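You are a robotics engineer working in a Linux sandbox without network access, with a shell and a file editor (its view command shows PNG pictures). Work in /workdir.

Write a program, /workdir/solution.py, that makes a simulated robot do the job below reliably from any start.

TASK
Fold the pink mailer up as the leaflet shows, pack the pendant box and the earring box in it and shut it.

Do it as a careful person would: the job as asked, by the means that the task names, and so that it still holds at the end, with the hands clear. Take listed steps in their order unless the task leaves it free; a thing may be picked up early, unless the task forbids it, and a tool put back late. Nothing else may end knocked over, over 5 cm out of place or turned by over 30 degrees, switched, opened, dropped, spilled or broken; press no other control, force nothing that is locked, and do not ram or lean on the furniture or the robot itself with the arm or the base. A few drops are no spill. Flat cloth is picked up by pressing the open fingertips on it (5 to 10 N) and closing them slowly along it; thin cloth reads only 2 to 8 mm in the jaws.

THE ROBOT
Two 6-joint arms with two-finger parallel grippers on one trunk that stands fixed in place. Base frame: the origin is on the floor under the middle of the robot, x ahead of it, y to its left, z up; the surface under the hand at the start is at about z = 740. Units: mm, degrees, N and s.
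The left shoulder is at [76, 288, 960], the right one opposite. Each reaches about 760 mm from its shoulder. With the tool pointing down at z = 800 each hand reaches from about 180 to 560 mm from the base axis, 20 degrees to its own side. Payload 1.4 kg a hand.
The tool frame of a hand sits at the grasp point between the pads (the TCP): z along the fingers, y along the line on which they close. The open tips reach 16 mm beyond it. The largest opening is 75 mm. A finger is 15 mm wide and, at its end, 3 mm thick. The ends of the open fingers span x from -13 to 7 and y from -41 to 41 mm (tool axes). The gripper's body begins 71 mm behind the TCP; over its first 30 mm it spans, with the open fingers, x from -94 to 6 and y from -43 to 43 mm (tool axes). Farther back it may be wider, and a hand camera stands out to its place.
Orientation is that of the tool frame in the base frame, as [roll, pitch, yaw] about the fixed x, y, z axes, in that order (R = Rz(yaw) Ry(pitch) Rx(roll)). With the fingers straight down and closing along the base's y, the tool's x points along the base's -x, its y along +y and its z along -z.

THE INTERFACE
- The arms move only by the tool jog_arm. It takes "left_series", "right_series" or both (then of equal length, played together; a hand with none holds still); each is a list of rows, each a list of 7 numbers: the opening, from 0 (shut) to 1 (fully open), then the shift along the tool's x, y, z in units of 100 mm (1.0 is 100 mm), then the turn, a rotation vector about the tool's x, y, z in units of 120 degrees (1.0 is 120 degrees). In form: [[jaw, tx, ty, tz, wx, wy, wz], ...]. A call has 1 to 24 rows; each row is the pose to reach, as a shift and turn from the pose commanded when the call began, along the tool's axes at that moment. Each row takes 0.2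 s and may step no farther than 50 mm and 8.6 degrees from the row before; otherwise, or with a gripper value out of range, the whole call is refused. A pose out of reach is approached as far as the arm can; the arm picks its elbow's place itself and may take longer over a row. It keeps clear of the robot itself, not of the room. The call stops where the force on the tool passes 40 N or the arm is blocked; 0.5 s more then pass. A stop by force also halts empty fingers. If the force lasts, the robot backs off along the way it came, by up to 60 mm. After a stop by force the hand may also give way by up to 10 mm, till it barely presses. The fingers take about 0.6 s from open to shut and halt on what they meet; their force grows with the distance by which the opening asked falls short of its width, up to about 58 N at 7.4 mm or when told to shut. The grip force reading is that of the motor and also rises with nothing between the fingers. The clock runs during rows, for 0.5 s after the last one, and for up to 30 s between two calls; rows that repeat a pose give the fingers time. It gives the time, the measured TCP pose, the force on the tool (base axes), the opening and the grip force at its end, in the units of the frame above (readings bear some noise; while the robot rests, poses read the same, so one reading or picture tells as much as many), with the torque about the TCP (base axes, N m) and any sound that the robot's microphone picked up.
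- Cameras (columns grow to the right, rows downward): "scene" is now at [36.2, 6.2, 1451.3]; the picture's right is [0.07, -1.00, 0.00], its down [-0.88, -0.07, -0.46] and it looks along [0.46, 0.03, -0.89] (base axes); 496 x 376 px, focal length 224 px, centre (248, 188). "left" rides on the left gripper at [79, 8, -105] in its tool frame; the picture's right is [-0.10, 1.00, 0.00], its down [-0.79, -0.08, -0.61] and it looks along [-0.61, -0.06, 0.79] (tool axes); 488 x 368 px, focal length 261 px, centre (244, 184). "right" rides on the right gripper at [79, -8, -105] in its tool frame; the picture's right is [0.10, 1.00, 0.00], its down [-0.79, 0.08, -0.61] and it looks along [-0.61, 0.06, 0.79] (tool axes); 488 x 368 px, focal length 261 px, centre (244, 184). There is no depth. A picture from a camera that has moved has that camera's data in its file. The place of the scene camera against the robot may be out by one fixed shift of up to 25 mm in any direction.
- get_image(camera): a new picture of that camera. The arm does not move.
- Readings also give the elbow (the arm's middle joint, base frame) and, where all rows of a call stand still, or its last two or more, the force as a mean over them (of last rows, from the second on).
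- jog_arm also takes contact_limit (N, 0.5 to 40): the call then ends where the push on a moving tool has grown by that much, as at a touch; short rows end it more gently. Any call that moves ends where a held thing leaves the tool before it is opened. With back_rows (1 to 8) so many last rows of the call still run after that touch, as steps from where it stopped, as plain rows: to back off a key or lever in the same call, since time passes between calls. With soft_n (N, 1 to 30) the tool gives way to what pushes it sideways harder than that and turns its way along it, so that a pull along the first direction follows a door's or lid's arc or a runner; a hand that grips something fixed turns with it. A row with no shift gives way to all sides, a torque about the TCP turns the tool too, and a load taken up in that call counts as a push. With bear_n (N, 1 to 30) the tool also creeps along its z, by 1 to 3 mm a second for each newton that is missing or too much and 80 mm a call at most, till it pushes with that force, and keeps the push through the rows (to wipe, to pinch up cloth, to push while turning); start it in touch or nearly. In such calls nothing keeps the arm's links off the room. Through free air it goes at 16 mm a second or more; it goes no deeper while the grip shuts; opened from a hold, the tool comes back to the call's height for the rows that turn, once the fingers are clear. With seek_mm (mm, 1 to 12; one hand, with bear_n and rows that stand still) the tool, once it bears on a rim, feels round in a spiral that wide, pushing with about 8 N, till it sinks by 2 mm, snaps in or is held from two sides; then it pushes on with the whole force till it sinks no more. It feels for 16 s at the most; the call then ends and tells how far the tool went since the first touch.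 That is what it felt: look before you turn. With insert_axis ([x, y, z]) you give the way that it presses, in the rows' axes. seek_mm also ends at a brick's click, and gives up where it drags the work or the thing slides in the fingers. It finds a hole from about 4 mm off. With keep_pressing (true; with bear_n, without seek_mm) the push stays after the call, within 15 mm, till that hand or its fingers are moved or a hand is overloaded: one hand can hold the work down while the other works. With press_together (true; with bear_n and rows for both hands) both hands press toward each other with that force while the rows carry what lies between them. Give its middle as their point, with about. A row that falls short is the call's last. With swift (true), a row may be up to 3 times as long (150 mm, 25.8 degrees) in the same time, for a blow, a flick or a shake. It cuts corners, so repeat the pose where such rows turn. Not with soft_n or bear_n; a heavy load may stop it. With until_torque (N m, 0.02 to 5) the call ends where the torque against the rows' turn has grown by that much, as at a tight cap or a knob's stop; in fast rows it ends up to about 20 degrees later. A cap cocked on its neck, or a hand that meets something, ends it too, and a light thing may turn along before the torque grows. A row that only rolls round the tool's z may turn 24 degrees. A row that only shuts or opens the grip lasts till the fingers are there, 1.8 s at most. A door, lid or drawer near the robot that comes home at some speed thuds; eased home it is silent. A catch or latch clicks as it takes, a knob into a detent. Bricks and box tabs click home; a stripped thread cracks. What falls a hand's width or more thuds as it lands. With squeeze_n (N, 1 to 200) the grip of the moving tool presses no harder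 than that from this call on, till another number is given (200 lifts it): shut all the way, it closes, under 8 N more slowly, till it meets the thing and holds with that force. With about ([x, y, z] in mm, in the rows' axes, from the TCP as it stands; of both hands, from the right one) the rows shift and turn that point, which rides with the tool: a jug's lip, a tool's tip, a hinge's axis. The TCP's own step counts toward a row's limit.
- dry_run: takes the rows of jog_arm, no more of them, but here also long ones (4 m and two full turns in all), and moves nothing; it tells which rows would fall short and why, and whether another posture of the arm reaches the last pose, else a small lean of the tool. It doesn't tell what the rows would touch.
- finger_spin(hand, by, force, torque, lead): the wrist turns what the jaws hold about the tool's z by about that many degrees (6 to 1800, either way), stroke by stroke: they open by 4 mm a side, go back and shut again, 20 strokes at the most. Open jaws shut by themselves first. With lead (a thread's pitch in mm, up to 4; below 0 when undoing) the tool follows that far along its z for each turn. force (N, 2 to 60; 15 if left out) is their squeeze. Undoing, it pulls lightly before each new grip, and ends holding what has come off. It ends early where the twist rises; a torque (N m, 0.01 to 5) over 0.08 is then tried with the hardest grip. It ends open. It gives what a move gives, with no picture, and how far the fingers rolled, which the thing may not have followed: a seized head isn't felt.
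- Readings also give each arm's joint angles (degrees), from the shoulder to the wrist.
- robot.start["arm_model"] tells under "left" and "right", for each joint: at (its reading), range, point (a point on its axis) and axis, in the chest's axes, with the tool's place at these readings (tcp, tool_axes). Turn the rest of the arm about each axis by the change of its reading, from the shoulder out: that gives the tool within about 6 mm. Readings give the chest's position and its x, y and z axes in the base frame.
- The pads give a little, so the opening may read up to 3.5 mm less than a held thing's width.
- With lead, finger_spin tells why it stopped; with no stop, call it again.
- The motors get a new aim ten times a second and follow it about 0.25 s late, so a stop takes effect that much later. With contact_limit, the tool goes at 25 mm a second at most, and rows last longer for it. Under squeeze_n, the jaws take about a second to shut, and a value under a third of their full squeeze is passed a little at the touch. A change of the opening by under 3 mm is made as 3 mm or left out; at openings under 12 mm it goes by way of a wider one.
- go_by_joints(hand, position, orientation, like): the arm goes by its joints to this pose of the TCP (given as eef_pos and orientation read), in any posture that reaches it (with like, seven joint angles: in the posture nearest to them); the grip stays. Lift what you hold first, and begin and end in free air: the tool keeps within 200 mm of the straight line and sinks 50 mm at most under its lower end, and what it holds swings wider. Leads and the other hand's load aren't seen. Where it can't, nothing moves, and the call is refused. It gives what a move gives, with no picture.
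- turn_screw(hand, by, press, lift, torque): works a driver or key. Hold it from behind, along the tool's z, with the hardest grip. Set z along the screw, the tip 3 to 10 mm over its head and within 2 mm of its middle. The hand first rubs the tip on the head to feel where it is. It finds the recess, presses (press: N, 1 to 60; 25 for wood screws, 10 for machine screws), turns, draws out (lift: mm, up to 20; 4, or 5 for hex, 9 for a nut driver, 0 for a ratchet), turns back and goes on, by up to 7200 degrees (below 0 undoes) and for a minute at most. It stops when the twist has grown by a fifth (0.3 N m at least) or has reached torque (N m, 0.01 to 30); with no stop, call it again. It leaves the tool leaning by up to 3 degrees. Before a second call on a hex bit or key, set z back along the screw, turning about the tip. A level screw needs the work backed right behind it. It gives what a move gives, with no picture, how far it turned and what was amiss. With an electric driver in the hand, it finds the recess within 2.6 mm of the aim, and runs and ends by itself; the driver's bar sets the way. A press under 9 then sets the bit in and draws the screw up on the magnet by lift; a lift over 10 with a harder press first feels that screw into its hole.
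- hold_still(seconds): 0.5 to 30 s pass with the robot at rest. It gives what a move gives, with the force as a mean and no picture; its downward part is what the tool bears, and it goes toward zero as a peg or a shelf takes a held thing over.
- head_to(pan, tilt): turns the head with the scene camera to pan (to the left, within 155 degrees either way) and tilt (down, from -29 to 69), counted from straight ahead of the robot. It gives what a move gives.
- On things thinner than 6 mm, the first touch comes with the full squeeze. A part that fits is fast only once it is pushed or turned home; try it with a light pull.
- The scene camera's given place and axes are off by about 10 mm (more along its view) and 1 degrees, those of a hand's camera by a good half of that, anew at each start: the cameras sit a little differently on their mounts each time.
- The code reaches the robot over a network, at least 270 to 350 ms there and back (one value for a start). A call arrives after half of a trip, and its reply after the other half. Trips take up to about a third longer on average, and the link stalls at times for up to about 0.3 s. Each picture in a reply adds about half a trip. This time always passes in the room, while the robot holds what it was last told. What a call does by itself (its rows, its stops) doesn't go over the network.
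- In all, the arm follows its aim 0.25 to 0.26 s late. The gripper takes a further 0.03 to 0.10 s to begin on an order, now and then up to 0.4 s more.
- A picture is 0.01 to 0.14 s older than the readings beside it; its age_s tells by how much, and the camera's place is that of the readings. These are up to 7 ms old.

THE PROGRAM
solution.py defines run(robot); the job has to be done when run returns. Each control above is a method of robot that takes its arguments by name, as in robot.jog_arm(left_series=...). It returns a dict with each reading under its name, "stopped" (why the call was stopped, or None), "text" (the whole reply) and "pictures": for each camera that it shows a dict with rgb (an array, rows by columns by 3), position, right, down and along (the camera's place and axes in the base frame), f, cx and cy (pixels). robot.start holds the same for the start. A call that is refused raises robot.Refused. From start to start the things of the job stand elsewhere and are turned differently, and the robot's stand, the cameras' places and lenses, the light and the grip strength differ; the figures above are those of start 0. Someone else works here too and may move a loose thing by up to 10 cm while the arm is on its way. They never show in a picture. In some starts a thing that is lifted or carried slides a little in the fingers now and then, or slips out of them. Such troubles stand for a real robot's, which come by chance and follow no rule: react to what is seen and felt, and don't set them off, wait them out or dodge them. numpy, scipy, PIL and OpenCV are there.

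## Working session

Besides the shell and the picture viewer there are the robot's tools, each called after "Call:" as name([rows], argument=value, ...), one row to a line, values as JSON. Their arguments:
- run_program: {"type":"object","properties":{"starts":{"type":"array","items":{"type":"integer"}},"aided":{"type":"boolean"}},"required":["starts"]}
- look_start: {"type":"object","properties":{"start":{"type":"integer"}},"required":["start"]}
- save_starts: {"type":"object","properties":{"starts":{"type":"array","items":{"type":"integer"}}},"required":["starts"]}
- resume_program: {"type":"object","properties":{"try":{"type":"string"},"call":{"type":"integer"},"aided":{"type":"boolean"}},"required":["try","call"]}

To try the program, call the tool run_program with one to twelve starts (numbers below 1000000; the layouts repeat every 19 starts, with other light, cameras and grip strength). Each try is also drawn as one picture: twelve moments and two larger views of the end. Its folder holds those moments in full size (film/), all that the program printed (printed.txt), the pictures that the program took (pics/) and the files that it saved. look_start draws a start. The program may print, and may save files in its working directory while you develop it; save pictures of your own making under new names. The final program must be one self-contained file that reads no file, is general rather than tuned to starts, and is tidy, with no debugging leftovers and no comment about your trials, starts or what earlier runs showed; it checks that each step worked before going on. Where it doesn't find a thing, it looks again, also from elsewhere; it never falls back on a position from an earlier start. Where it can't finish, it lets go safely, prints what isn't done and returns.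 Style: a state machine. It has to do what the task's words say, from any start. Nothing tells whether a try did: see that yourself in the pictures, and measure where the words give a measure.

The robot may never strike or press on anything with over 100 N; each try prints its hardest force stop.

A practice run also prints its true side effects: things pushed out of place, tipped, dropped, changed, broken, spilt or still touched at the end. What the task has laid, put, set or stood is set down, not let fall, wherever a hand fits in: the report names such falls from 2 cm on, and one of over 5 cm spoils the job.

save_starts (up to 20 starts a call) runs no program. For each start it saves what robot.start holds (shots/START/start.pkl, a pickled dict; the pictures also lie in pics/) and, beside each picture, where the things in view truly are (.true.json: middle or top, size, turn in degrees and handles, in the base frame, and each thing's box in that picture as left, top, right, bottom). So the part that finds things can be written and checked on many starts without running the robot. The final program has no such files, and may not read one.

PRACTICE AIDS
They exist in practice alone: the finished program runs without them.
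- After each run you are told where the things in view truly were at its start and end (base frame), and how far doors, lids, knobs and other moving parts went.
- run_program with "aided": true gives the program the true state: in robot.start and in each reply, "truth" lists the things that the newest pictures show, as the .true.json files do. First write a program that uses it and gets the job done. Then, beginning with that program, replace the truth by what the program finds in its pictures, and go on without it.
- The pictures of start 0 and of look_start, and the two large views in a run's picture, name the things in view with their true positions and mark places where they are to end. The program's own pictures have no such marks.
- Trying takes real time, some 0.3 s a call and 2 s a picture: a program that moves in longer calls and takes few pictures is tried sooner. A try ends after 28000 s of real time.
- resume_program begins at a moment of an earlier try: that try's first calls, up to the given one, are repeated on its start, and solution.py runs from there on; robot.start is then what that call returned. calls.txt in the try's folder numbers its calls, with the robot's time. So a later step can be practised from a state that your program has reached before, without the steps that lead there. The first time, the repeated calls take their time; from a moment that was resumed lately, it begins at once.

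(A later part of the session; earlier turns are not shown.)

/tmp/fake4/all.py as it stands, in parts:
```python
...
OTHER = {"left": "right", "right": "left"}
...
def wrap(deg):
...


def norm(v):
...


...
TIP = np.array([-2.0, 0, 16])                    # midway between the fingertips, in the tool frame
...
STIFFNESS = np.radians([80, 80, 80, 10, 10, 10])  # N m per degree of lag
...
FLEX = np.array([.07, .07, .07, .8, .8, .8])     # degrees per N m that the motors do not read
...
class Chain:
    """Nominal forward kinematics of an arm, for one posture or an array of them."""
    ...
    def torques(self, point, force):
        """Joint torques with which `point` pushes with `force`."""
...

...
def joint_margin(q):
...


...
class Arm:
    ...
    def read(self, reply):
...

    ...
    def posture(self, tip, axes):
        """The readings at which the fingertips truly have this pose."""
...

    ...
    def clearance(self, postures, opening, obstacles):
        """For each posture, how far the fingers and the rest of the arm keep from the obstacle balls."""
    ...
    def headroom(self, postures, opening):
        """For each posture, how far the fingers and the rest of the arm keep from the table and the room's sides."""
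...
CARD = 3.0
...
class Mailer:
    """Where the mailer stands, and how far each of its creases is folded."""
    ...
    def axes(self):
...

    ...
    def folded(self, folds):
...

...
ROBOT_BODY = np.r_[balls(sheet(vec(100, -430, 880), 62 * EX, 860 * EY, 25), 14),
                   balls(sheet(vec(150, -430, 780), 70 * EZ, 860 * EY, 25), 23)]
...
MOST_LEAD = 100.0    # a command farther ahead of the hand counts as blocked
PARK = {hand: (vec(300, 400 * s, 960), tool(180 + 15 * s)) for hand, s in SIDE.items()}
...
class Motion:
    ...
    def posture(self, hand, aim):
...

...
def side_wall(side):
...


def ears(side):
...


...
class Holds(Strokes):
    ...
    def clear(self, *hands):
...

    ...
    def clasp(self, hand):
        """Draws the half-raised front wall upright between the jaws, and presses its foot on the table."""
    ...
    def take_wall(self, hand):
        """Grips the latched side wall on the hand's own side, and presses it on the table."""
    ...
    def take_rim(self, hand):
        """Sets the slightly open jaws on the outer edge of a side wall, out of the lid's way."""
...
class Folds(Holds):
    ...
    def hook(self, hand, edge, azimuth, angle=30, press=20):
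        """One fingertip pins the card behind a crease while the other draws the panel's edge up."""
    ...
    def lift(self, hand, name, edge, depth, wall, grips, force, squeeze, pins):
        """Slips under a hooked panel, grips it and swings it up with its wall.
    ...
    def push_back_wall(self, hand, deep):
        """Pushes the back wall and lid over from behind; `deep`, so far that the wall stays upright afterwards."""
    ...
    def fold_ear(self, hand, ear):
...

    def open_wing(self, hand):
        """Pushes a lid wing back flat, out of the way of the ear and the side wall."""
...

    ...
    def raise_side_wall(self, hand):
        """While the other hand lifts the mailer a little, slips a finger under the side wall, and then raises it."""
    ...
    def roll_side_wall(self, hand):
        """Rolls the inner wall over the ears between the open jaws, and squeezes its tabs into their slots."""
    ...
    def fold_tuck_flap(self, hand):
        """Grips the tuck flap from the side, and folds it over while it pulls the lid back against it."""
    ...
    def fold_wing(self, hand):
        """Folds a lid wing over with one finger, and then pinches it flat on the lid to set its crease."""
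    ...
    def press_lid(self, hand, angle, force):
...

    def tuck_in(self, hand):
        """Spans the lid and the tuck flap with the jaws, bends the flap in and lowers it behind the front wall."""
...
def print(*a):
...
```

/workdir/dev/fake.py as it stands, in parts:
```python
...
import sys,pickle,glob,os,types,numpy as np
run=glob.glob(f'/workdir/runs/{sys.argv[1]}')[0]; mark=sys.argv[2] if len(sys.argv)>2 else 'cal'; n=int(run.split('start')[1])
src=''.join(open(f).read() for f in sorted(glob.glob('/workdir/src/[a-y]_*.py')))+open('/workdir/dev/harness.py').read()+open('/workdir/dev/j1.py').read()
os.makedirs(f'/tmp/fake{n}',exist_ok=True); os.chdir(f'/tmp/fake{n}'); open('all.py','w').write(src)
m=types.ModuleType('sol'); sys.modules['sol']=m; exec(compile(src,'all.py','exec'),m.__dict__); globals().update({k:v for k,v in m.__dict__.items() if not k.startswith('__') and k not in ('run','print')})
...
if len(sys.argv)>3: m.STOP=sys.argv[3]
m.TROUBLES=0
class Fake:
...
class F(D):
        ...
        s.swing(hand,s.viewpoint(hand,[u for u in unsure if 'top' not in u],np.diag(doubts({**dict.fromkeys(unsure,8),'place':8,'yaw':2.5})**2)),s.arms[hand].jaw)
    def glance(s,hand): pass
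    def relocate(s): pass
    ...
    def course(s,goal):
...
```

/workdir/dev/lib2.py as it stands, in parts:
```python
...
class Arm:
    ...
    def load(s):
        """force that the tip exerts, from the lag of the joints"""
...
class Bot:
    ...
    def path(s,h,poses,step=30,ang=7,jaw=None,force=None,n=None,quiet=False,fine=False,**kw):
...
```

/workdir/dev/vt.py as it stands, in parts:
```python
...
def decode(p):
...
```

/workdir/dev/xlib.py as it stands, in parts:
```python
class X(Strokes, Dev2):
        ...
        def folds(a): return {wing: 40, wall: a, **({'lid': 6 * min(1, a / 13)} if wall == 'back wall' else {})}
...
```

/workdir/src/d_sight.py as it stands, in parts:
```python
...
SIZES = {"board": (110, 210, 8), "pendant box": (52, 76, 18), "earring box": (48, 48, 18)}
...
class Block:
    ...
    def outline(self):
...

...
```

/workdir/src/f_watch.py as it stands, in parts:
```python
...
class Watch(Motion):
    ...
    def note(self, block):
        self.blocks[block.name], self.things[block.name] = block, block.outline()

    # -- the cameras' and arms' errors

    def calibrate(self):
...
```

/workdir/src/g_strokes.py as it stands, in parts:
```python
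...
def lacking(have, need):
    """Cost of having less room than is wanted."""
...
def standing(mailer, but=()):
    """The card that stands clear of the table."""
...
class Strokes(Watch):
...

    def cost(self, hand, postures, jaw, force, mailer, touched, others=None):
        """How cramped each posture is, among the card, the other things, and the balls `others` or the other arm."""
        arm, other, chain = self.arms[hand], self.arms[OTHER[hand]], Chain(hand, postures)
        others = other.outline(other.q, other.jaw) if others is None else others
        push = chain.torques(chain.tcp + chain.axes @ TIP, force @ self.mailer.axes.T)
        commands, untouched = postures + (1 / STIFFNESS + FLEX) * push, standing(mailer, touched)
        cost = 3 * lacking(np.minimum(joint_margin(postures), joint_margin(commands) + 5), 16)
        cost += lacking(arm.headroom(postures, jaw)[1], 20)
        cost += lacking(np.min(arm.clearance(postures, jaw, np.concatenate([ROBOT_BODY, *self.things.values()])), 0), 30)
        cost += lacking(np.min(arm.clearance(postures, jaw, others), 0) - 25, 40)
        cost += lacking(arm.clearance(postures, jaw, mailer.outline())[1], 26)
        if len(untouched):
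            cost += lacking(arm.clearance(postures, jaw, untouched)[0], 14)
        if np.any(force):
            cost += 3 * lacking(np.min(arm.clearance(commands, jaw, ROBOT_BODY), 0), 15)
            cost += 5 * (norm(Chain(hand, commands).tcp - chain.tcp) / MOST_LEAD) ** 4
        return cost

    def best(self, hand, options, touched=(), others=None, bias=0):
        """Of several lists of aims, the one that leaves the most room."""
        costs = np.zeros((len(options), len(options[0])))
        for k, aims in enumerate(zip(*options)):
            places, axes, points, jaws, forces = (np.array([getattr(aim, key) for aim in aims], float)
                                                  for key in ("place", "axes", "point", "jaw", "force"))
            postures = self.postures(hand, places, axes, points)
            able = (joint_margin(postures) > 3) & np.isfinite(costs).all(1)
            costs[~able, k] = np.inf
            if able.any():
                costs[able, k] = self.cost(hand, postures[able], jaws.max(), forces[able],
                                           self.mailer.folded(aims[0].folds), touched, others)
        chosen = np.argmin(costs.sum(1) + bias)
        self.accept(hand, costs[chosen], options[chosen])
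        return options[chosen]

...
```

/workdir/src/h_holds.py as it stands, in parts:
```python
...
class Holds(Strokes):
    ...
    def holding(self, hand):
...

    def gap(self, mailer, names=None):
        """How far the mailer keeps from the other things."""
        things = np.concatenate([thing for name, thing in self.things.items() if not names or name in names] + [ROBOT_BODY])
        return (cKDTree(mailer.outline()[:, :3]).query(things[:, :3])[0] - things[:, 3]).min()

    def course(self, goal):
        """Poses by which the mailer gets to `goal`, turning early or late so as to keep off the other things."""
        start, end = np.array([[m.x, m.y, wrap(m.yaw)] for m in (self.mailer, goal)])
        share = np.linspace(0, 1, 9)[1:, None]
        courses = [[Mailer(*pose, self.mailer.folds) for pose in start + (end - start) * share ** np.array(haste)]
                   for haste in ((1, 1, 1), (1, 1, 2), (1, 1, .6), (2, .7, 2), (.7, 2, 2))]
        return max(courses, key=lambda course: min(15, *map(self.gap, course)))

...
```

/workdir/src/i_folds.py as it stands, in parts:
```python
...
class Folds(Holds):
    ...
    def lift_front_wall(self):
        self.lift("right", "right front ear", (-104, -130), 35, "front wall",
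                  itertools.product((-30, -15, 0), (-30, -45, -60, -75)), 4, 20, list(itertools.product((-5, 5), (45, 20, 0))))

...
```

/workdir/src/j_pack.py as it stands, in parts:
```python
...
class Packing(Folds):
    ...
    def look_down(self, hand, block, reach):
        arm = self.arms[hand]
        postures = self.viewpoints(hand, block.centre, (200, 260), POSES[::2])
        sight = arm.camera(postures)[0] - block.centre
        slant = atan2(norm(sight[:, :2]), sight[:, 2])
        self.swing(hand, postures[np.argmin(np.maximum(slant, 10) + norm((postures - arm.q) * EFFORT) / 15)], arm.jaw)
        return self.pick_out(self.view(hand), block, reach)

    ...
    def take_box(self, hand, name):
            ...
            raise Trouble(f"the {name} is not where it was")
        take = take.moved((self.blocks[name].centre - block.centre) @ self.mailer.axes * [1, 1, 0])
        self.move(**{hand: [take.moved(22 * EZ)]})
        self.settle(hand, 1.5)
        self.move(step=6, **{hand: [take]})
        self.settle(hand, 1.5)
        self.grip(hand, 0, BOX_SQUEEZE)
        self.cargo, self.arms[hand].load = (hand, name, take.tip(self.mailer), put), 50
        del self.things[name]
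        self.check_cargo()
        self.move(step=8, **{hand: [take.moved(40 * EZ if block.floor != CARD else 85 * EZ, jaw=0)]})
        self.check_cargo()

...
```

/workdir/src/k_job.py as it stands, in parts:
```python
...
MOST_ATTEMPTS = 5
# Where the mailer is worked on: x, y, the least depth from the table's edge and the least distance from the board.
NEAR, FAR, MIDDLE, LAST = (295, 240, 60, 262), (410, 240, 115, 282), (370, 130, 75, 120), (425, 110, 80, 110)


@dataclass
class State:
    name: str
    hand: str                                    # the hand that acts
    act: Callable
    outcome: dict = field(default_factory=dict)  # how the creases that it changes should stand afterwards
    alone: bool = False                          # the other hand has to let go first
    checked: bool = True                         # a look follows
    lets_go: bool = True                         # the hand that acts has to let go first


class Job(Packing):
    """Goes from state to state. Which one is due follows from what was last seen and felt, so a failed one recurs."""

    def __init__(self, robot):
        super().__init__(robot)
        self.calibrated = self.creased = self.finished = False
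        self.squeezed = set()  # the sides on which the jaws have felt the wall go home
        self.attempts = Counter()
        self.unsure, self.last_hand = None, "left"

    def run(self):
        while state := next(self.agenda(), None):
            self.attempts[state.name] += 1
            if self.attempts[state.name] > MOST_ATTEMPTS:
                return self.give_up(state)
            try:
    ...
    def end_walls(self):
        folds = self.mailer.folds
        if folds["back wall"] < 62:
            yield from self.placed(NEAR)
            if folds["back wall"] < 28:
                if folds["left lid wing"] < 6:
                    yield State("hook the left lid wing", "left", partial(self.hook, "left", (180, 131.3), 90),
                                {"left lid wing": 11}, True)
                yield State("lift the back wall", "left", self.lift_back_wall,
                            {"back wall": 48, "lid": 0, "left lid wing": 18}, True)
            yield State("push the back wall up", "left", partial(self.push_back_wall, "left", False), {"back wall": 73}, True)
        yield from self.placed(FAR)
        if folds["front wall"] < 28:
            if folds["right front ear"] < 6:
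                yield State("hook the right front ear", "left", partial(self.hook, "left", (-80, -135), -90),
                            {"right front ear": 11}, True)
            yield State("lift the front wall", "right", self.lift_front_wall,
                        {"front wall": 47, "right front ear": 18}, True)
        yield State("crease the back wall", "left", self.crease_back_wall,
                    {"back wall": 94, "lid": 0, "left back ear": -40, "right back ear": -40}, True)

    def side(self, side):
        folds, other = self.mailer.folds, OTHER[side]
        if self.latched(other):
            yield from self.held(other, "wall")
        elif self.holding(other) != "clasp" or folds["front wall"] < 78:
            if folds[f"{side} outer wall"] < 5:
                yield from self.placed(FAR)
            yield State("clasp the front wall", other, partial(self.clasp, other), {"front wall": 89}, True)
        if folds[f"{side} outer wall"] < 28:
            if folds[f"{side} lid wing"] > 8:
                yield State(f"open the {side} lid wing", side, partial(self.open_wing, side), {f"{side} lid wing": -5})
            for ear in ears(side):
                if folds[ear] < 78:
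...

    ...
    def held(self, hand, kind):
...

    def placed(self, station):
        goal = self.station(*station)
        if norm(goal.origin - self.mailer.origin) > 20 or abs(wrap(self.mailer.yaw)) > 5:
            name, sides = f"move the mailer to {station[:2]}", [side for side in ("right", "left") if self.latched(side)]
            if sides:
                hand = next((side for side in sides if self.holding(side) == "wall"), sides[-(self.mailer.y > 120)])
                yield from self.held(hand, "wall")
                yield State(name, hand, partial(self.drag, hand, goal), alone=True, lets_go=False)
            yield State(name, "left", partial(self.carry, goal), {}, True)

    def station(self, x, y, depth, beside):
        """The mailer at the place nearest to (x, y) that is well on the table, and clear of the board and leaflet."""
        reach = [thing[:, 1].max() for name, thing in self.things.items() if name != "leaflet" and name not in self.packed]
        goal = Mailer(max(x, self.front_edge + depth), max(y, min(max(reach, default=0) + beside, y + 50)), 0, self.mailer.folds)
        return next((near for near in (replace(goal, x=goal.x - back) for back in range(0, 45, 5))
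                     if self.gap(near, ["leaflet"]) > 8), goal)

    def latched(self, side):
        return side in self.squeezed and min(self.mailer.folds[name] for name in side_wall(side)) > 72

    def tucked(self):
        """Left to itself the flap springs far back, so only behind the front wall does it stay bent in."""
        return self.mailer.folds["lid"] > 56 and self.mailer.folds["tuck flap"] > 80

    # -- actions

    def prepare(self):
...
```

```bash
cd /workdir; python3 - <<'E'
s=open('src/g_strokes.py').read()
a=s.index("    def cost(self"); b=s.index("    def best(self")
s=s[:a]+'''    def cost(self, hand, postures, jaw, force, mailer, touched, others=None):
        """How cramped each posture is, among the card, the other things, and the balls `others` or the other arm."""
        arm, other, chain = self.arms[hand], self.arms[OTHER[hand]], Chain(hand, postures)
        others = other.outline(other.q, other.jaw) if others is None else others
        push = chain.torques(chain.tcp + chain.axes @ TIP, force @ self.mailer.axes.T)
        commands, untouched = postures + (1 / STIFFNESS + FLEX) * push, standing(mailer, touched)
        around = np.concatenate([ROBOT_BODY, *self.things.values()])
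        terms = [3 * lacking(np.minimum(joint_margin(postures), joint_margin(commands) + 5), 16),
                 lacking(arm.headroom(postures, jaw)[1], 20),
                 lacking(np.min(arm.clearance(postures, jaw, around), 0), 30),
                 lacking(np.min(arm.clearance(postures, jaw, others), 0) - 25, 40),
                 lacking(arm.clearance(postures, jaw, mailer.outline())[1], 26)]
        if len(untouched):
            terms.append(lacking(arm.clearance(postures, jaw, untouched)[0], 14))
        if np.any(force):
            terms.append(3 * lacking(np.min(arm.clearance(commands, jaw, ROBOT_BODY), 0), 15))
            terms.append(5 * (norm(Chain(hand, commands).tcp - chain.tcp) / MOST_LEAD) ** 4)
        return sum(terms)

'''+s[b:]
open('src/g_strokes.py','w').write(s)
s=open('dev/fake.py').read()
s=s.replace("os.makedirs(f'/tmp/fake{n}'","src=src.replace('        return sum(terms)','        self.terms = terms; return sum(terms)')\nos.makedirs(f'/tmp/fake{n}'")
s=s.replace("mark=sys.argv[2] if len(sys.argv)>2 else 'cal'","mark=sys.argv[2] if len(sys.argv)>2 else '2'")
s=s.replace("    def glance(s,hand): pass","""    def best(s,hand,options,touched=(),others=None,bias=0):
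        s.ctx=(touched,others); 
        try: return super().best(hand,options,touched,others,bias)
        finally: s.ctx=None
    def accept(s,hand,costs,aims):
        if getattr(s,'ctx',None) and max(costs)>WHY:
            for k,(c,a) in enumerate(zip(costs,aims)):
                if c>WHY:
                    q=s.posture(hand,a)[None]; s.cost(hand,q,a.jaw,np.array([a.force],float),s.mailer.folded(a.folds),*s.ctx)
                    print('     aim',k,'joint/table/things/other/body/fingers/cmd/lead',np.array(s.terms)[:,0].round().astype(int),'q',q[0].round().astype(int))
        super().accept(hand,costs,aims)
    def glance(s,hand): pass""")
s=s.replace("m.TROUBLES=0","m.TROUBLES=0; m.STOP=sys.argv[3] if len(sys.argv)>3 else ''; WHY=float(os.environ.get('WHY',60))")
open('dev/fake.py','w').write(s)
s=open('src/k_job.py').read()
s=s.replace("(410, 240, 115, 282)","(390, 240, 115, 282)")
open('src/k_job.py','w').write(s)
E
time python3 dev/fake.py 078_start4
```

```text
2 move the mailer to (295, 240) [call 79 t 0 cpu 1]
   course to 295.0 240.0 0.0  gap 24 from 14
plan l cost [1] lean 15 to 132 cam 180
plan r cost [1] lean 11 to -90 cam 180
3 hook the left lid wing [call 88 t 32 cpu 2]
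plan l cost [1 2] lean 28 to -90 cam 180
4 lift the back wall [call 97 t 50 cpu 2]
plan l cost [0 0 0 0 0 0 0 0 1 0 0] lean 59 to 116 cam 180
plan r cost [17 17 17] lean 12 to -80 cam -90
5 push the back wall up [call 113 t 99 cpu 7]
plan l cost [12 6 11 2 1 0 0 0 3 1] lean 24 to 20 cam 147
plan r cost [3 4 3] lean 12 to -40 cam 150
6 move the mailer to (390, 240) [call 129 t 152 cpu 18]
   course to 390.0 240.0 0.0  gap 32 from 24
plan l cost [2] lean 11 to 90 cam 180
plan r cost [21] lean 11 to -90 cam 180
7 hook the right front ear [call 140 t 186 cpu 18]
plan l cost [0 1] lean 28 to 90 cam -180
8 lift the front wall [call 149 t 206 cpu 19]
plan r cost [5 5 6 7 6 4 4 5 9 5 4] lean 48 to -83 cam 168
plan l cost [1 1 1] lean 0 to -180 cam -90
9 crease the back wall [call 163 t 248 cpu 22]
plan l cost [11 9 5 0 1 0 0 0 2 5] lean 12 to 20 cam -150
plan r cost [11 11 12] lean 24 to -60 cam 168
10 clasp the front wall [call 179 t 302 cpu 32]
plan l cost [15 13] lean 40 to 94 cam 87
11 fold the right back ear in [call 190 t 333 cpu 32]
plan r cost [4 1 0 0 0 1 0 1 2 5 13 12 20] lean 55 to -120 cam 159
12 fold the right front ear in [call 198 t 361 cpu 35]
plan r cost [0 0 0 0 0 1 1 3 5] lean 46 to -100 cam -86
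13 raise the right wall [call 205 t 384 cpu 38]
plan r cost [0 0 0 0 0 0 1 3] lean 48 to -121 cam 164
14 roll the right wall [call 214 t 406 cpu 39]
plan r cost [0 0 0 2 8 8 6 5] lean 42 to 180 cam -180
15 hold the right wall [call 228 t 441 cpu 39]
plan r cost [6] lean 30 to 180 cam -180
16 open the left lid wing [call 233 t 448 cpu 39]
plan l cost [0 0 0 0 0] lean 36 to 140 cam -64
17 fold the left back ear in [call 242 t 472 cpu 42]
plan l cost [2 1 0 0 0 0 1 1 2 4 4 8 12] lean 36 to 100 cam -92
18 fold the left front ear in [call 250 t 505 cpu 50]
plan l cost [0 0 0 0 0 1 1 0 1 6] lean 36 to 100 cam -92Traceback (most recent call last):
  File "/workdir/dev/fake.py", line 45, in <module>
    try: job.run()
         ~~~~~~~^^
  File "all.py", line 1967, in run
    while state := next(self.agenda(), None):
                   ~~~~^^^^^^^^^^^^^^^^^^^^^
  File "all.py", line 2028, in agenda
    yield from self.side(side)
  File "all.py", line 2078, in side
    yield from self.placed(MIDDLE)
  File "all.py", line 2123, in placed
    hand = next((side for side in sides if self.holding(side) == "wall"), sides[-(self.mailer.y > 120)])
                                                                                ^^^^^^^^^^^^^^^^^^^^^^
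TypeError: The numpy boolean negative, the `-` operator, is not supported, use the `~` operator or the logical_not function instead.

real	0m56.008s
user	0m46.163s
sys	0m9.841s
```

```bash
cd /workdir; sed -i 's/sides\[-(self.mailer.y > 120)\])/sides[-1 if self.mailer.y > 120 else 0])/' src/k_job.py; tail -qn1 runs/078_*/out.txt | head -3; export OMP_NUM_THREADS=1 OPENBLAS_NUM_THREADS=1; (python3 dev/fake.py 078_start6 > /tmp/f6.txt 2>&1 &) ; python3 dev/fake.py 078_start4 2>&1 | sed -n '/^19 /,$p'; sleep 5; cat /tmp/f6.txt
```

```text
END cpu 27 wall 193 calls 78
END cpu 26 wall 203 calls 79
END cpu 26 wall 184 calls 70
19 move the mailer to (370, 130) [call 256 t 524 cpu 55]
   course to 370.0 130.0 0.0  gap 141 from 161
20 raise the left wall [call 261 t 538 cpu 55]
plan l cost [2 0 0 0 0 0 0 3] lean 48 to 121 cam -164
21 roll the left wall [call 270 t 559 cpu 56]
plan l cost [0 0 0 1 7 3 2 3] lean 42 to 180 cam -180
22 move the mailer to (425, 110) [call 283 t 590 cpu 56]
   course to 425.0 110.0 0.0  gap 148 from 141
23 pack the pendant box [call 288 t 604 cpu 57]
plan r cost [2 1 17] lean 38 to 180 cam -180
24 put the pendant box in [call 299 t 629 cpu 57]
25 hold the right wall [call 307 t 650 cpu 58]
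plan r cost [3] lean 30 to 180 cam -180
26 move the mailer to (425, 110) [call 312 t 659 cpu 58]
   course to 425.0 160.0 0.0  gap 2 from 2
27 pack the pendant box [call 316 t 668 cpu 58]
     aim 0 joint/table/things/other/body/fingers/cmd/lead [1516    0   81    0    0    0] q [  47  123  -63  136   71 -133]
     aim 1 joint/table/things/other/body/fingers/cmd/lead [661   0   4   0   0   0] q [ 56  96 -26  91 111  56]
     aim 2 joint/table/things/other/body/fingers/cmd/lead [482   0  10   0   1  27] q [ 56  99 -16  78 111  56]
plan r cost [999 999 999] lean 26 to 180 cam -180
!! ['take_box', 'best', 'best', 'accept', 'accept', 'accept']
Could not pack the pendant box: the right hand has no room for its stroke.
28 pack the pendant box [call 322 t 682 cpu 58]
STOPPED
end calls 322 t 682 cpu 58
2 move the mailer to (295, 240) [call 75 t 0 cpu 0]
   course to 390.0 240.0 0.0  gap 66 from 53
plan l cost [1] lean 15 to 132 cam 180
plan r cost [0] lean 11 to -90 cam 180
3 hook the left lid wing [call 83 t 27 cpu 1]
plan l cost [5 7] lean 29 to -111 cam 175
4 lift the back wall [call 92 t 44 cpu 2]
plan l cost [0 0 0 0 0 0 0 0 0 0 0] lean 66 to 124 cam -170
plan r cost [18 18 22] lean 36 to -60 cam -60
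5 push the back wall up [call 106 t 78 cpu 3]
plan l cost [36 21 11 3 3 0 0 2 6 3] lean 24 to 60 cam -136
plan r cost [4 4 4] lean 12 to -60 cam 166
6 move the mailer to (390, 240) [call 121 t 129 cpu 11]
   course to 445.0 254.3 0.0  gap 105 from 106
plan l cost [0] lean 11 to 90 cam 180
plan r cost [0] lean 11 to -90 cam 180
7 hook the right front ear [call 132 t 161 cpu 12]
plan l cost [0 1] lean 28 to 90 cam -180
8 lift the front wall [call 141 t 177 cpu 13]
     aim 8 joint/table/things/other/body/fingers/cmd/lead [622   0  17   0   0   0  61   0] q [ 39 105 -24 105  59  89]
     aim 9 joint/table/things/other/body/fingers/cmd/lead [0 0 0 0 0 3] q [43 62 60 43 67 92]
     aim 10 joint/table/things/other/body/fingers/cmd/lead [0 0 0 0 0 2] q [46 50 86 15 75 90]
plan r cost [ 1 2 2 1 2 2 2 3 999 999 999] lean 42 to -118 cam 150
!! ['lift_front_wall', 'lift', 'best', 'best', 'accept', 'accept', 'accept']
Could not lift the front wall: the right hand has no room for its stroke.
9 lift the front wall [call 143 t 185 cpu 13]
STOPPED
end calls 143 t 185 cpu 13
```

```bash
cd /workdir; python3 - <<'E'
s=open('src/f_watch.py').read()
s=s.replace('''        self.blocks[block.name], self.things[block.name] = block, block.outline()
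''','''        self.blocks[block.name], self.things[block.name] = block, block.outline()
        if block.floor == CARD:
            del self.things[block.name]
''')
open('src/f_watch.py','w').write(s)
s=open('src/j_pack.py').read()
s=s.replace("        del self.things[name]\n","        self.things.pop(name, None)\n")
open('src/j_pack.py','w').write(s)
E
cat > dev/map.py <<'E'
"""map.py group: worst plan cost of each stroke over stations"""
import sys
G=sys.argv[1]; XS,YS,YAWS=map(eval,sys.argv[2:5]); sys.argv=['','078_start3']
exec(open('/workdir/dev/fake.py').read().split('try: job.run()')[0])
class M(F):
    def accept(s,hand,costs,aims): s.worst=max(s.worst,max(costs))
    def move(s,step=0,least=0,**aims):
        for h,a in aims.items(): s.arms[h].q=s.arms[h].target=s.arms[h].command=s.posture(h,a[-1]); s.arms[h].jaw=s.arms[h].opening=a[-1].jaw
    def travel(s,h,a): s.move(**{h:[a]})
    def settle(s,*a): pass
    def drive(s,h,a): s.move(**{h:a})
    def grip(s,h,jaw,squeeze=200): s.arms[h].jaw=jaw; return jaw or (66 if squeeze==7 else 9)
    def park(s,h): s.arms[h].q=s.arms[h].target=s.arms[h].posture(*PARK[h])
job.__class__=M; job.things={}; L,R='left','right'; j=job
W=lambda side:dict.fromkeys(side_wall(side)+ears(side),90); BOX={**W(L),**W(R),'front wall':90,'back wall':90}
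S={'1':({},[('hook',lambda:j.hook(L,(180,131.3),90),{'left lid wing':11}),('lift',j.lift_back_wall,{'back wall':48,'left lid wing':18}),('push',lambda:j.push_back_wall(L,False),{})]),
'2':({'back wall':73,'left lid wing':18},[('hook',lambda:j.hook(L,(-80,-135),-90),{'right front ear':11}),('lift',j.lift_front_wall,{'front wall':47,'right front ear':18}),('deep',lambda:j.push_back_wall(L,True),{})]),
'3':({'back wall':94,'left lid wing':18,'front wall':47,'right front ear':18,'left back ear':-40,'right back ear':-40},[('clasp',lambda:j.clasp(L),{'front wall':89}),('bear',lambda:j.fold_ear(R,'right back ear'),{'right back ear':86}),('fear',lambda:j.fold_ear(R,'right front ear'),{'right front ear':86}),('raise',lambda:j.raise_side_wall(R),dict(zip(side_wall(R),(46,11,11)))),('roll',lambda:j.roll_side_wall(R),W(R)),('wall',lambda:j.take_wall(R),{})]),
'4':({**W(R),'front wall':90,'back wall':90,'left back ear':-40,'left lid wing':18},[('wall',lambda:j.take_wall(R),{}),('wing',lambda:j.open_wing(L),{'left lid wing':-5}),('bear',lambda:j.fold_ear(L,'left back ear'),{'left back ear':86}),('fear',lambda:j.fold_ear(L,'left front ear'),{'left front ear':86}),('raise',lambda:j.raise_side_wall(L),dict(zip(side_wall(L),(46,11,11)))),('roll',lambda:j.roll_side_wall(L),W(L))]),
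'5':(BOX,[('wall',lambda:j.take_wall(L),{}),('tuck',lambda:j.fold_tuck_flap(R),{'lid':-4,'tuck flap':57}),('rwing',lambda:j.fold_wing(R),{'right lid wing':92}),('rim',lambda:(j.clear(L),j.take_rim(R)),{}),('lwing',lambda:j.fold_wing(L),{'left lid wing':92}),('lower',lambda:j.press_lid(L,84,1.9),{'lid':46}),('in',lambda:j.tuck_in(L),{'lid':63,'tuck flap':104}),('press',lambda:j.press_lid(L,91,8),{})])}
f0,steps=S[G]; print('group',G,[n for n,_,_ in steps])
for yaw in YAWS:
  for y in YS:
    row=[]
    for x in XS:
        j.holds={}; j.park(L); j.park(R); j.mailer=Mailer(x,y,yaw).folded(f0); cs=[]
        for n,act,out in steps:
            j.worst=0
            if G in '12': j.clear(L,R)
            try: act()
            except Trouble: j.worst=999
            cs.append('%3d'%min(j.worst,999)); j.mailer=j.mailer.folded(out)
        row.append(f'{x}:'+''.join(c.rjust(4) for c in cs))
    print(f'yaw {yaw} y {y} | '+' | '.join(row),flush=True)
E
export OMP_NUM_THREADS=1 OPENBLAS_NUM_THREADS=1; (python3 dev/map.py 2 "(330,360,390,420,445)" "(160,200,240,280)" "(0,)" > /tmp/m2.txt 2>&1; python3 dev/map.py 1 "(260,295,340,390)" "(160,200,240,280)" "(0,)" >> /tmp/m2.txt 2>&1 ) &  python3 dev/map.py 3 "(330,360,390,420,445)" "(160,200,240,280)" "(0,)"; python3 dev/map.py 4 "(350,390,430)" "(60,130,200,260)" "(0,)"; python3 dev/map.py 5 "(400,425,450)" "(60,110,160)" "(0,)"; wait; cat /tmp/m2.txt
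```

```text
group 3 ['clasp', 'bear', 'fear', 'raise', 'roll', 'wall']
yaw 0 y 160 | 330:  39  21   4  41  64  75 | 360:  14  21   4   5   8  19 | 390:  11  21   4   3   7   4 | 420:  11  21   4   3   7   4 | 445:  11  21   4   3   7   4
yaw 0 y 200 | 330:  27  21   4  40  66  74 | 360:  12  21   4   6   8  18 | 390:  11  21   4   3   7   4 | 420:  11  21   4   3   7   4 | 445:  11  20   4   3   7   5
yaw 0 y 240 | 330:  28  20   4  39  61  81 | 360:  15  20   4   6   8  18 | 390:  11  20   4   3   7   4 | 420:  11  20   4   3   7   5 | 445:  11  20   4   3   7   6
yaw 0 y 280 | 330:  31  24  25  73 117 173 | 360:  23  24  25  41  84 166 | 390:  23  27  29  44 999  97 | 420:  23  27  29  44 999 999 | 445:  19  24   4   3 999 999
group 4 ['wall', 'wing', 'bear', 'fear', 'raise', 'roll']
yaw 0 y 60 | 350:  26   0   7   4   3   7 | 390:   1   0   7   4   1   4 | 430:   1   0   7   4   1   4
yaw 0 y 130 | 350:  19   0  10   4   3   7 | 390:   1   0   9   4   6   4 | 430:   2   0   9   4 999   4
yaw 0 y 200 | 350:  17   0  10   4 999   7 | 390:   2   0  10   4 999   4 | 430:   2   0  10   4 999   4
yaw 0 y 260 | 350:  31   0  10   4 999   7 | 390:   3   0  10   4 999   4 | 430:   5   0  11   6 999   4
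group 5 ['wall', 'tuck', 'rwing', 'rim', 'lwing', 'lower', 'in', 'press']
yaw 0 y 60 | 400:   1  42  24   1   7   0   1   0 | 425:   1  31  24   2   7   0   1   0 | 450:   1  33  24   2  14   0   1   0
yaw 0 y 110 | 400:   1  32  24   2   7   0   1   0 | 425:   1  33  24   3   7   0   1   0 | 450:   1  23  24   4   7   0   1   0
yaw 0 y 160 | 400:   1  29  24   4   7   0   2   0 | 425:   1  21  24   5   7   0   1   0 | 450:   1  16  24   6   7   0   2   0
group 2 ['hook', 'lift', 'deep']
yaw 0 y 160 | 330:   5 568   5 | 360:   1 246   7 | 390:   0   8   7 | 420:   1   9   7 | 445:   1 999   7
yaw 0 y 200 | 330:   4 458   6 | 360:   1 260   7 | 390:   0   9   8 | 420:   1 999   8 | 445:   1 999  26
yaw 0 y 240 | 330:   5 528   8 | 360:   1 259   9 | 390:   0  14  10 | 420:   0 999  26 | 445:   0 999  26
yaw 0 y 280 | 330:   5 420  12 | 360:   2 259  13 | 390:   0 999  26 | 420:   0 999  27 | 445:   0 999  31
group 1 ['hook', 'lift', 'push']
yaw 0 y 160 | 260:   1  73   5 | 295:   1  10   7 | 340:   3   7   7 | 390:  10   7   9
yaw 0 y 200 | 260:   1  54   7 | 295:   1   9   7 | 340:   3  11   9 | 390:  10  11  19
yaw 0 y 240 | 260:   1  79  10 | 295:   1  16  11 | 340:   3  16  18 | 390:   6  23  36
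yaw 0 y 280 | 260:   1  72  16 | 295:   1  22  18 | 340:   3  28  32 | 390:   7  39  29
```

```bash
cd /workdir; cat > dev/map2.py <<'E'
import sys
src0=open('/workdir/dev/map.py').read(); sys.argv=['','2','0','0','0']; exec(src0.split('f0,steps=')[0])
f0=S['2'][0]
def show(s,hand,costs,aims):
    if len(aims)>5: raise SystemError(costs)
M.accept=show
for x,y in ((330,240),(360,240),(390,240),(390,270),(420,240),(445,200)):
    print(x,y)
    for skew in (-45,-30,-15,0,15,30):
        row=[]
        for twist in (-30,-45,-60,-75,-90,-105):
            j.holds={}; j.park(L); j.park(R); j.mailer=Mailer(x,y,0).folded({**f0,'right front ear':11})
            try: j.lift("right", "right front ear", (-104, -130), 35, "front wall",[(skew,twist)],4,20,[])
            except SystemError as e: c=np.minimum(e.args[0],999); row.append('%3d@%-2d'%(c.max(),c.argmax()))
        print('  skew %3d'%skew,*row)
E
python3 dev/map2.py
```

```text
330 240
  skew -45 926@4  910@3  999@7  999@6  999@6  999@5 
  skew -30 606@3  606@3  606@3  999@8  999@7  999@6 
  skew -15 528@2  528@2  528@2  528@2  999@8  999@7 
  skew   0 603@2  603@2  603@2  603@2  603@2  999@8 
  skew  15 284@3  284@3  284@3  284@3  352@4  999@8 
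  skew  30 999@8   93@8   52@4   41@3   41@3   49@5 
360 240
  skew -45 903@2  999@8  999@8  999@7  999@6  999@6 
  skew -30 579@3  579@3  999@8  999@8  999@7  999@6 
  skew -15 657@2  657@2  657@2  999@8  999@8  999@8 
  skew   0 259@2  259@2  259@2  259@2  999@8  999@8 
  skew  15 101@8   14@3   14@3   16@4   28@4  999@8 
  skew  30 999@8   93@8   50@4   39@3   39@3   39@3 
390 240
  skew -45 999@8  999@8  999@8  999@7  999@6  999@6 
  skew -30 487@2  999@8  999@8  999@8  999@8  999@7 
  skew -15 178@2  178@2  999@8  999@8  999@8  999@8 
  skew   0  30@8   14@8   18@8  999@8  999@8  999@8 
  skew  15 999@8   22@8   16@8   29@8  999@8  999@8 
  skew  30 999@7  999@8   50@4   39@3   39@3  999@8 
390 270
  skew -45 999@8  999@8  999@8  999@7  999@6  999@6 
  skew -30 999@8  999@8  999@8  999@8  999@8  999@7 
  skew -15 999@8  999@8  999@8  999@8  999@8  999@8 
  skew   0 999@8  999@8  999@8  999@8  999@8  999@8 
  skew  15 999@8  999@8  999@8  999@8  999@8  999@8 
  skew  30 999@8  999@8  999@8  999@8  999@8  999@8 
420 240
  skew -45 999@8  999@8  999@8  999@8  999@7  999@6 
  skew -30 999@8  999@8  999@8  999@8  999@8  999@7 
  skew -15 999@8  999@8  999@8  999@8  999@8  999@8 
  skew   0 999@8  999@8  999@8  999@8  999@8  999@8 
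  skew  15 999@8  999@8  999@8  999@8  999@8  999@8 
  skew  30 999@6  999@8  999@8  999@8  999@8  999@8 
445 200
  skew -45 999@8  999@8  999@8  999@8  999@8  999@7 
  skew -30 999@8  999@8  999@8  999@8  999@8  999@8 
  skew -15 999@8  999@8  999@8  999@8  999@8  999@8 
  skew   0 999@8  999@8  999@8  999@8  999@8  999@8 
  skew  15 999@7  999@8  999@8  999@8  999@8  999@8 
  skew  30 999@5  999@7  999@8  999@8  999@8  999@8 
```

```bash
cd /workdir; sed -i 's/itertools.product((-30, -15, 0), (-30, -45, -60, -75)), 4, 20/itertools.product((-10, 0, 10, 20), (-30, -45, -60, -75)), 4, 20/' src/i_folds.py; export OMP_NUM_THREADS=1 OPENBLAS_NUM_THREADS=1; (python3 dev/map.py 2 "(345,360,375,425,440)" "(100,160,250)" "(0,)" > /tmp/m2.txt 2>&1;  python3 dev/map.py 4 "(360,390,425)" "(90,150,170)" "(0,)" >> /tmp/m2.txt 2>&1 ) &  python3 dev/map.py 3 "(350,365,380,425)" "(100,255,270)" "(0,)";  python3 dev/map.py 3 "(365,380)" "(270,)" "(-8,8)"; wait; cat /tmp/m2.txt; python3 - <<'E'
import pickle
for n,d in pickle.load(open('/workdir/v/layouts.pkl','rb')).items(): print(n,[(round(b['x']),round(b['y']),round(b['yaw'])) for b in d['blocks'].values()][:1],end=' ')
E
```

```text
group 3 ['clasp', 'bear', 'fear', 'raise', 'roll', 'wall']
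yaw 0 y 100 | 350:  18  21   4  16  11  47 | 365:  12  21   4   5   7  15 | 380:  11  21   4   3   7   7 | 425:  11  21   4   3   7   4
yaw 0 y 255 | 350:  28  20   4  11  10  40 | 365:  22  20   4   5   7  16 | 380:  18  20   4   3   7   6 | 425:  13  20   4   3  10   6
yaw 0 y 270 | 350:  24  24  25  42  89 118 | 365:  23  27  29  44  84 104 | 380:  23  27  29  44  84  97 | 425:  18  20   4   3 999  14
group 3 ['clasp', 'bear', 'fear', 'raise', 'roll', 'wall']
yaw -8 y 270 | 365:  23  27  25  44 999 185 | 380:  23  27  25  44 999 125
yaw 8 y 270 | 365:  14  20   4   3   7   8 | 380:  11  20   4   3   7   5
group 2 ['hook', 'lift', 'deep']
yaw 0 y 100 | 345:   2  24   3 | 360:   2  13   3 | 375:   1  10   7 | 425:   2   5   7 | 440:   2   5   7
yaw 0 y 160 | 345:   1  25   6 | 360:   1  13   7 | 375:   0  10   7 | 425:   1  10   7 | 440:   1 999   7
yaw 0 y 250 | 345:   1  23   9 | 360:   1  13  10 | 375:   0  11  10 | 425:   0 999  26 | 440:   0 999  26
group 4 ['wall', 'wing', 'bear', 'fear', 'raise', 'roll']
yaw 0 y 90 | 360:  12   0   7   4   1   3 | 390:   1   0   7   4   1   4 | 425:   2   0  13   4   1   4
yaw 0 y 150 | 360:  11   0   9   4   7   4 | 390:   1   0   9   4  15   4 | 425:   2   0   9   4 999   4
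yaw 0 y 170 | 360:  11   0  10   4  17   4 | 390:   2   0   9   4 999   4 | 425:   2   0   9   4 999   4
0 [(377, -246, 11)] 1 [(508, -155, -17)] 2 [(476, -154, -38)] 3 [(428, -244, -111)] 4 [(476, -310, -56)] 5 [(299, -169, 175)] 6 [(596, -141, -23)] 7 [(383, -265, -173)] 8 [(452, -169, 61)] 9 [(472, -241, 42)] 10 [(486, -139, -23)] 11 [(433, -288, 69)] 12 [(364, -114, -172)] 13 [(446, -131, -54)] 14 [(437, -251, 83)] 15 [(411, -184, 45)] 16 [(423, -210, 135)] 17 [(359, -179, -72)] 18 [(402, -171, -19)] 
```

```bash
cd /workdir; python3 - <<'E'
s=open('src/k_job.py').read()
a=s.index("# Where the mailer is worked on"); b=s.index("@dataclass\nclass State")
s=s[:a]+'''

@dataclass
class Station:
    """A part of the table where the arms reach a group of folds well."""
    name: str
    x: tuple             # the least and the best distance ahead
    y: tuple             # the best and the most distance to the left
    depth: float         # the least distance from the table's edge
    room: float          # the least gap to the board and the boxes
    reach: float = 1e3   # the most distance from FAR_REACH

    def cost(self, x, y, front_edge):
        beyond = [self.x[0] - x, y - self.y[1], front_edge + self.depth - x, np.hypot(x - FAR_REACH[0], y - FAR_REACH[1]) - self.reach]
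        return ((x - self.x[1]) / 25) ** 2 + ((y - self.y[0]) / 60) ** 2 + sum((np.maximum(b, 0) / 4) ** 2 for b in beyond)


FAR_REACH = (30, -60)  # the right hand lifts the front wall only while the mailer is near enough to this point
NEAR = Station("the back wall", (285, 310), (190, 260), 60, 30)
FAR = Station("the front wall", (360, 385), (190, 250), 108, 30, 450)
RIGHT = Station("the right wall", (365, 385), (190, 250), 80, 45)
LEFT = Station("the left wall", (360, 380), (110, 135), 75, 25)
LAST = Station("the lid", (415, 425), (110, 160), 80, 25)


'''+s[b:]
s=s.replace('''            if folds[f"{side} outer wall"] < 5:
                yield from self.placed(FAR)''','''            if folds[f"{side} outer wall"] < 5:
                yield from self.placed(RIGHT)''')
s=s.replace("self.placed(MIDDLE)","self.placed(LEFT)")
s=s.replace('''        yield from self.placed(FAR)
        if folds["front wall"] < 28:
''','''        if folds["front wall"] < 28:
            yield from self.placed(FAR)
''')
a=s.index("    def placed(self"); b=s.index("    def latched(self")
s=s[:a]+'''    def placed(self, station):
        name, goal = f"move the mailer to work on {station.name}", self.best_place(station)
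        askew = abs(wrap(self.mailer.yaw)) > 5
        if (askew or self.unfit(station, self.mailer) > self.unfit(station, goal) + 4) and self.attempts[name] < MOST_ATTEMPTS:
            sides = [side for side in ("right", "left") if self.latched(side)]
            if sides:
                hand = next((side for side in sides if self.holding(side) == "wall"), sides[-1 if self.mailer.y > 120 else 0])
                yield from self.held(hand, "wall")
                yield State(name, hand, partial(self.drag, hand, goal), alone=True, lets_go=False)
            yield State(name, "left", partial(self.carry, goal), {}, True)

    def unfit(self, station, mailer):
        cramped = max(station.room - self.gap(mailer, SIZES), 0), max(14 - self.gap(mailer, ["leaflet"]), 0)
        return station.cost(mailer.x, mailer.y, self.front_edge) + sum((lack / 5) ** 2 for lack in cramped)

    def best_place(self, station):
        places = sorted(itertools.product(range(270, 480, 10), range(40, 290, 10)),
                        key=lambda place: station.cost(*place, self.front_edge))
        least, best = np.inf, None
        for place in itertools.takewhile(lambda place: station.cost(*place, self.front_edge) < least, places):
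            mailer = Mailer(*place, 0, self.mailer.folds)
            if (unfit := self.unfit(station, mailer)) < least:
                least, best = unfit, mailer
        return best

'''+s[b:]
open('src/k_job.py','w').write(s)
s=open('src/h_holds.py').read()
a=s.index("    def gap(self"); b=s.index("    def course(self")
s=s[:a]+'''    def gap(self, mailer, names=("leaflet", *SIZES)):
        """How far the mailer keeps from these things."""
        card = cKDTree(mailer.outline()[:, :3])
        return min([(card.query(thing[:, :3])[0] - thing[:, 3]).min() for name, thing in self.things.items() if name in names] + [100])

'''+s[b:]
open('src/h_holds.py','w').write(s)
E
export OMP_NUM_THREADS=1 OPENBLAS_NUM_THREADS=1; (python3 dev/fake.py 078_start6 > /tmp/f6.txt 2>&1 &) ; python3 dev/fake.py 078_start1 2>&1 | sed 's/ lean.*//; s/\[call.*//' | tr '\n' ' '; sleep 8; echo; echo; cat /tmp/f6.txt | sed 's/ lean.*//; s/\[call.*//' | tr '\n' ' '
```

```text
2 move the mailer to work on the back wall     course to 310.0 190.0 0.0  gap 29 from 25 plan l cost [0] plan r cost [0] 3 hook the left lid wing  plan l cost [1 2] 4 lift the back wall  plan l cost [0 0 0 0 0 0 0 0 0 0 0] plan r cost [10 10 11] 5 push the back wall up  plan l cost [8 5 4 2 1 0 0 1 2 0] plan r cost [1 1 1] 6 move the mailer to work on the front wall     course to 380.0 190.0 0.0  gap 52 from 100 plan l cost [6] plan r cost [7] 7 hook the right front ear  plan l cost [0 1] 8 lift the front wall  plan r cost [4 4 2 4 6 5 6 6 10 6 6] plan l cost [2 2 4] 9 crease the back wall  plan l cost [6 4 7 0 0 0 0 0 2 3] plan r cost [5 6 7] 10 clasp the front wall  plan l cost [11 11] 11 fold the right back ear in  plan r cost [3 2 0 0 0 0 0 1 2 5 13 13 21] 12 fold the right front ear in  plan r cost [0 0 0 0 0 1 1 3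 5] 13 raise the right wall  plan r cost [1 1 0 0 0 0 1 3] 14 roll the right wall  plan r cost [0 0 0 2 8 8 6 5] 15 hold the right wall  plan r cost [7] 16 open the left lid wing  plan l cost [0 0 0 0 0] 17 fold the left back ear in  plan l cost [2 1 0 0 0 0 1 1 2 4 4 8 12] 18 fold the left front ear in  plan l cost [0 0 0 0 0 1 1 0 1 6] 19 move the mailer to work on the left wall     course to 380.0 110.0 0.0  gap 76 from 100 20 raise the left wall  plan l cost [0 0 0 0 0 0 0 1] 21 roll the left wall  plan l cost [0 0 0 1 5 5 2 2] 22 move the mailer to work on the lid     course to 420.0 110.0 0.0  gap 61 from 76 23 pack the pendant box  plan r cost [0 1 17] 24 put the pendant box in  25 pack the pendant box  !! ['take_box', 'find_box', 'look_down', 'viewpoints'] Could not pack the pendant box: the right hand finds no place to look from. 26 pack the pendant box  STOPPED end calls 306 t 632 cpu 52 

2 move the mailer to work on the back wall     course to 390.0 190.0 0.0  gap 66 from 53 plan l cost [1] plan r cost [0] 3 hook the left lid wing  plan l cost [11 10] 4 lift the back wall  plan l cost [0 0 0 0 0 0 0 0 0 0 0] plan r cost [9 9 9] 5 push the back wall up  plan l cost [11 5 9 2 3 0 0 2 3 1] plan r cost [2 2 2] 6 move the mailer to work on the front wall     course to 440.0 130.0 0.0  gap 60 from 100 plan l cost [0] plan r cost [0] 7 hook the right front ear  plan l cost [1 2] 8 lift the front wall  plan r cost [0 0 0 0 3 3 2 3 14 3 2] plan l cost [6 6 6] 9 crease the back wall  plan l cost [5 8 5 0 1 1 1 0 6 1] plan r cost [4 7 4] 10 move the mailer to work on the right wall     course to 410.0 190.0 0.0  gap 66 from 60 plan l cost [0] plan r cost [0] 11 clasp the front wall  plan l cost [11 11] 12 fold the right back ear in  plan r cost [3 2 0 0 0 0 0 1 2 5 13 13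 21] 13 fold the right front ear in  plan r cost [0 0 0 0 0 1 1 3 5] 14 raise the right wall  plan r cost [0 0 0 0 0 0 1 3] 15 roll the right wall  plan r cost [0 0 0 2 8 8 6 5] 16 hold the right wall  plan r cost [5] 17 open the left lid wing  plan l cost [0 0 0 0 0] 18 fold the left back ear in  plan l cost [2 1 0 0 0 0 1 1 2 4 4 8 12] 19 fold the left front ear in  plan l cost [0 0 0 0 0 1 1 0 1 6] 20 move the mailer to work on the left wall     course to 410.0 110.0 0.0  gap 100 from 100 21 raise the left wall  plan l cost [2 0 0 0 0 0 0 3] 22 roll the left wall  plan l cost [0 0 0 1 6 4 2 3] 23 pack the pendant box  plan r cost [0 1 17] 24 put the pendant box in  25 pack the pendant box  !! ['take_box', 'find_box', 'look_down', 'viewpoints'] Could not pack the pendant box: the right hand finds no place to look from. 26 pack the pendant box  STOPPED end calls 308 t 658 cpu 48 
```

```bash
cd /workdir; sed -i 's/block.centre, (200, 260), POSES\[::2\])/block.centre, (200, 260, 320), POSES[::2])/' src/j_pack.py; sed -i "s/^STOP, TROUBLES, REPEATS = .*/STOP, TROUBLES, REPEATS = '', 3, 3/" dev/j1.py; cat > dev/mk.py <<'E'
"""mk.py experiment [run mark]: builds solution.py; with a mark, for resuming."""
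import sys,glob,base64,pickle,os
os.chdir('/workdir')
src=''.join(open(f).read() for f in sorted(glob.glob('src/[a-y]_*.py'))); state=''; mark=''
if len(sys.argv)>2:
    r=sys.argv[2].split('.'); run=glob.glob(f'runs/{int(r[0]):03d}_'+(f'start{r[1]}' if r[1:] else '*'))[0]; mark=sys.argv[3]; b=open(f'{run}/mark_{mark}.pkl','rb').read(); state=base64.b64encode(b).decode(); print('resume',os.path.basename(run),'call',pickle.loads(b)['_n'])
open('solution.py','w').write(src+f'STATE={state!r}\nMARK={mark!r}\n'+open('dev/harness.py').read()+open(f'dev/{sys.argv[1]}.py').read()+(f'STOP={os.environ["STOP"]!r}\n' if 'STOP' in os.environ else ''))
E
export OMP_NUM_THREADS=1 OPENBLAS_NUM_THREADS=1; (python3 dev/fake.py 078_start1 > /tmp/f1.txt 2>&1 &) ; python3 dev/mk.py j1 78.4 2
```

```text
resume 078_start4 call 79
```

Call:
resume_program(try="078_start4", call=79, aided=true)

```text
start 4: the program ran to its end; ended at 581 s after 151 calls; force stops 0; side effects: none; picture: runs/079_start4/film.png
truly, at the start (base frame, mm): pink mailer middle [424.0, -25.0, 741.0], turned -105.0 degrees; pendant box middle [517.0, -282.0, 757.0], turned -56.0 degrees; pink mailer inside top [428.0, -26.0, 743.0], turned -105.0 degrees; earring box middle [430.0, -341.0, 757.0], turned -56.0 degrees; pink mailer left inner wall middle [472.0, 158.0, 741.0], turned to 0.0 degrees (shut 90.0, open 0.0); pink mailer left front ear middle [370.0, 101.0, 741.0], turned to -0.0 degrees (shut 90.0, open 0.0); pink mailer left wall top middle [463.0, 125.0, 741.0], turned to 0.0 degrees (shut 90.0, open 0.0); pink mailer left outer wall middle [454.0, 91.0, 741.0], turned to -0.0 degrees (shut 90.0, open 0.0); order board middle [476.0, -310.0, 744.0], turned -56.0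 degrees; pink mailer right inner wall middle [376.0, -208.0, 741.0], turned to 0.0 degrees (shut 90.0, open 0.0); pink mailer right wall top middle [384.0, -175.0, 741.0], turned to 0.0 degrees (shut 90.0, open 0.0); pink mailer front wall middle [341.0, -3.0, 741.0], turned to 0.0 degrees (shut 90.0, open 0.0)
truly, at the end (base frame, mm): pink mailer middle [302.0, 186.0, 741.0], turned -93.0 degrees; pendant box middle [517.0, -282.0, 757.0], turned -56.0 degrees; pink mailer inside top [306.0, 186.0, 743.0], turned -93.0 degrees; earring box middle [430.0, -341.0, 757.0], turned -56.0 degrees; pink mailer left lid wing middle [390.0, 281.0, 854.0], turned to 20.7 degrees (shut 90.0, open 0.0); pink mailer left inner wall middle [311.0, 375.0, 742.0], turned to 0.0 degrees (shut 90.0, open 0.0); pink mailer left back ear middle [371.0, 292.0, 770.0], turned to -1.0 degrees (shut 90.0, open 0.0); pink mailer left wall top middle [309.0, 341.0, 742.0], turned to -0.0 degrees (shut 90.0, open 0.0); pink mailer tuck flap middle [418.0, 181.0, 927.0], turned to -0.1 degrees (shut 90.0, open 0.0); pink mailer left outer wall middle [307.0, 306.0, 742.0], turned to 0.0 degrees (shut 90.0, open 0.0); pink mailer lid middle [393.0, 182.0, 851.0], turned to 1.0 degrees (shut 90.0, open 0.0); pink mailer left front ear middle [223.0, 299.0, 742.0], turned to 0.1 degrees (shut 90.0, open 0.0); order board middle [476.0, -310.0, 744.0], turned -56.0 degrees; pink mailer back wall middle [366.0, 183.0, 771.0], turned to 70.7 degrees (shut 90.0, open 0.0); pink mailer front wall middle [217.0, 191.0, 742.0], turned to 1.0 degrees (shut 90.0, open 0.0); pink mailer right lid wing middle [388.0, 82.0, 851.0], turned to 1.2 degrees (shut 90.0, open 0.0)
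truly, parts that move: pink mailer left inner wall turns from 90 (shut) to 0 (open) degrees: 0 at the start, 0 to 0 on the way, 0 at the end; pink mailer left front ear turns from 90 (shut) to 0 (open) degrees: -0 at the start, -0 to 0.1 on the way, 0.1 at the end; pink mailer left wall top turns from 90 (shut) to 0 (open) degrees: 0 at the start, -0.1 to 0 on the way, -0 at the end; pink mailer left outer wall turns from 90 (shut) to 0 (open) degrees: -0 at the start, -0 to 0.9 on the way, 0 at the end; pink mailer right inner wall turns from 90 (shut) to 0 (open) degrees: 0 at the start, 0 to 0.7 on the way, 0.4 at the end; pink mailer right wall top turns from 90 (shut) to 0 (open) degrees: 0 at the start, -0.6 to 0.5 on the way, -0.4 at the end; pink mailer front wall turns from 90 (shut) to 0 (open) degrees: 0 at the start, 0 to 2.2 on the way, 1 at the end; pink mailer right outer wall turns from 90 (shut) to 0 (open) degrees: -0 at the start, -0.7 to 2.3 on the way, 0 at the end
```

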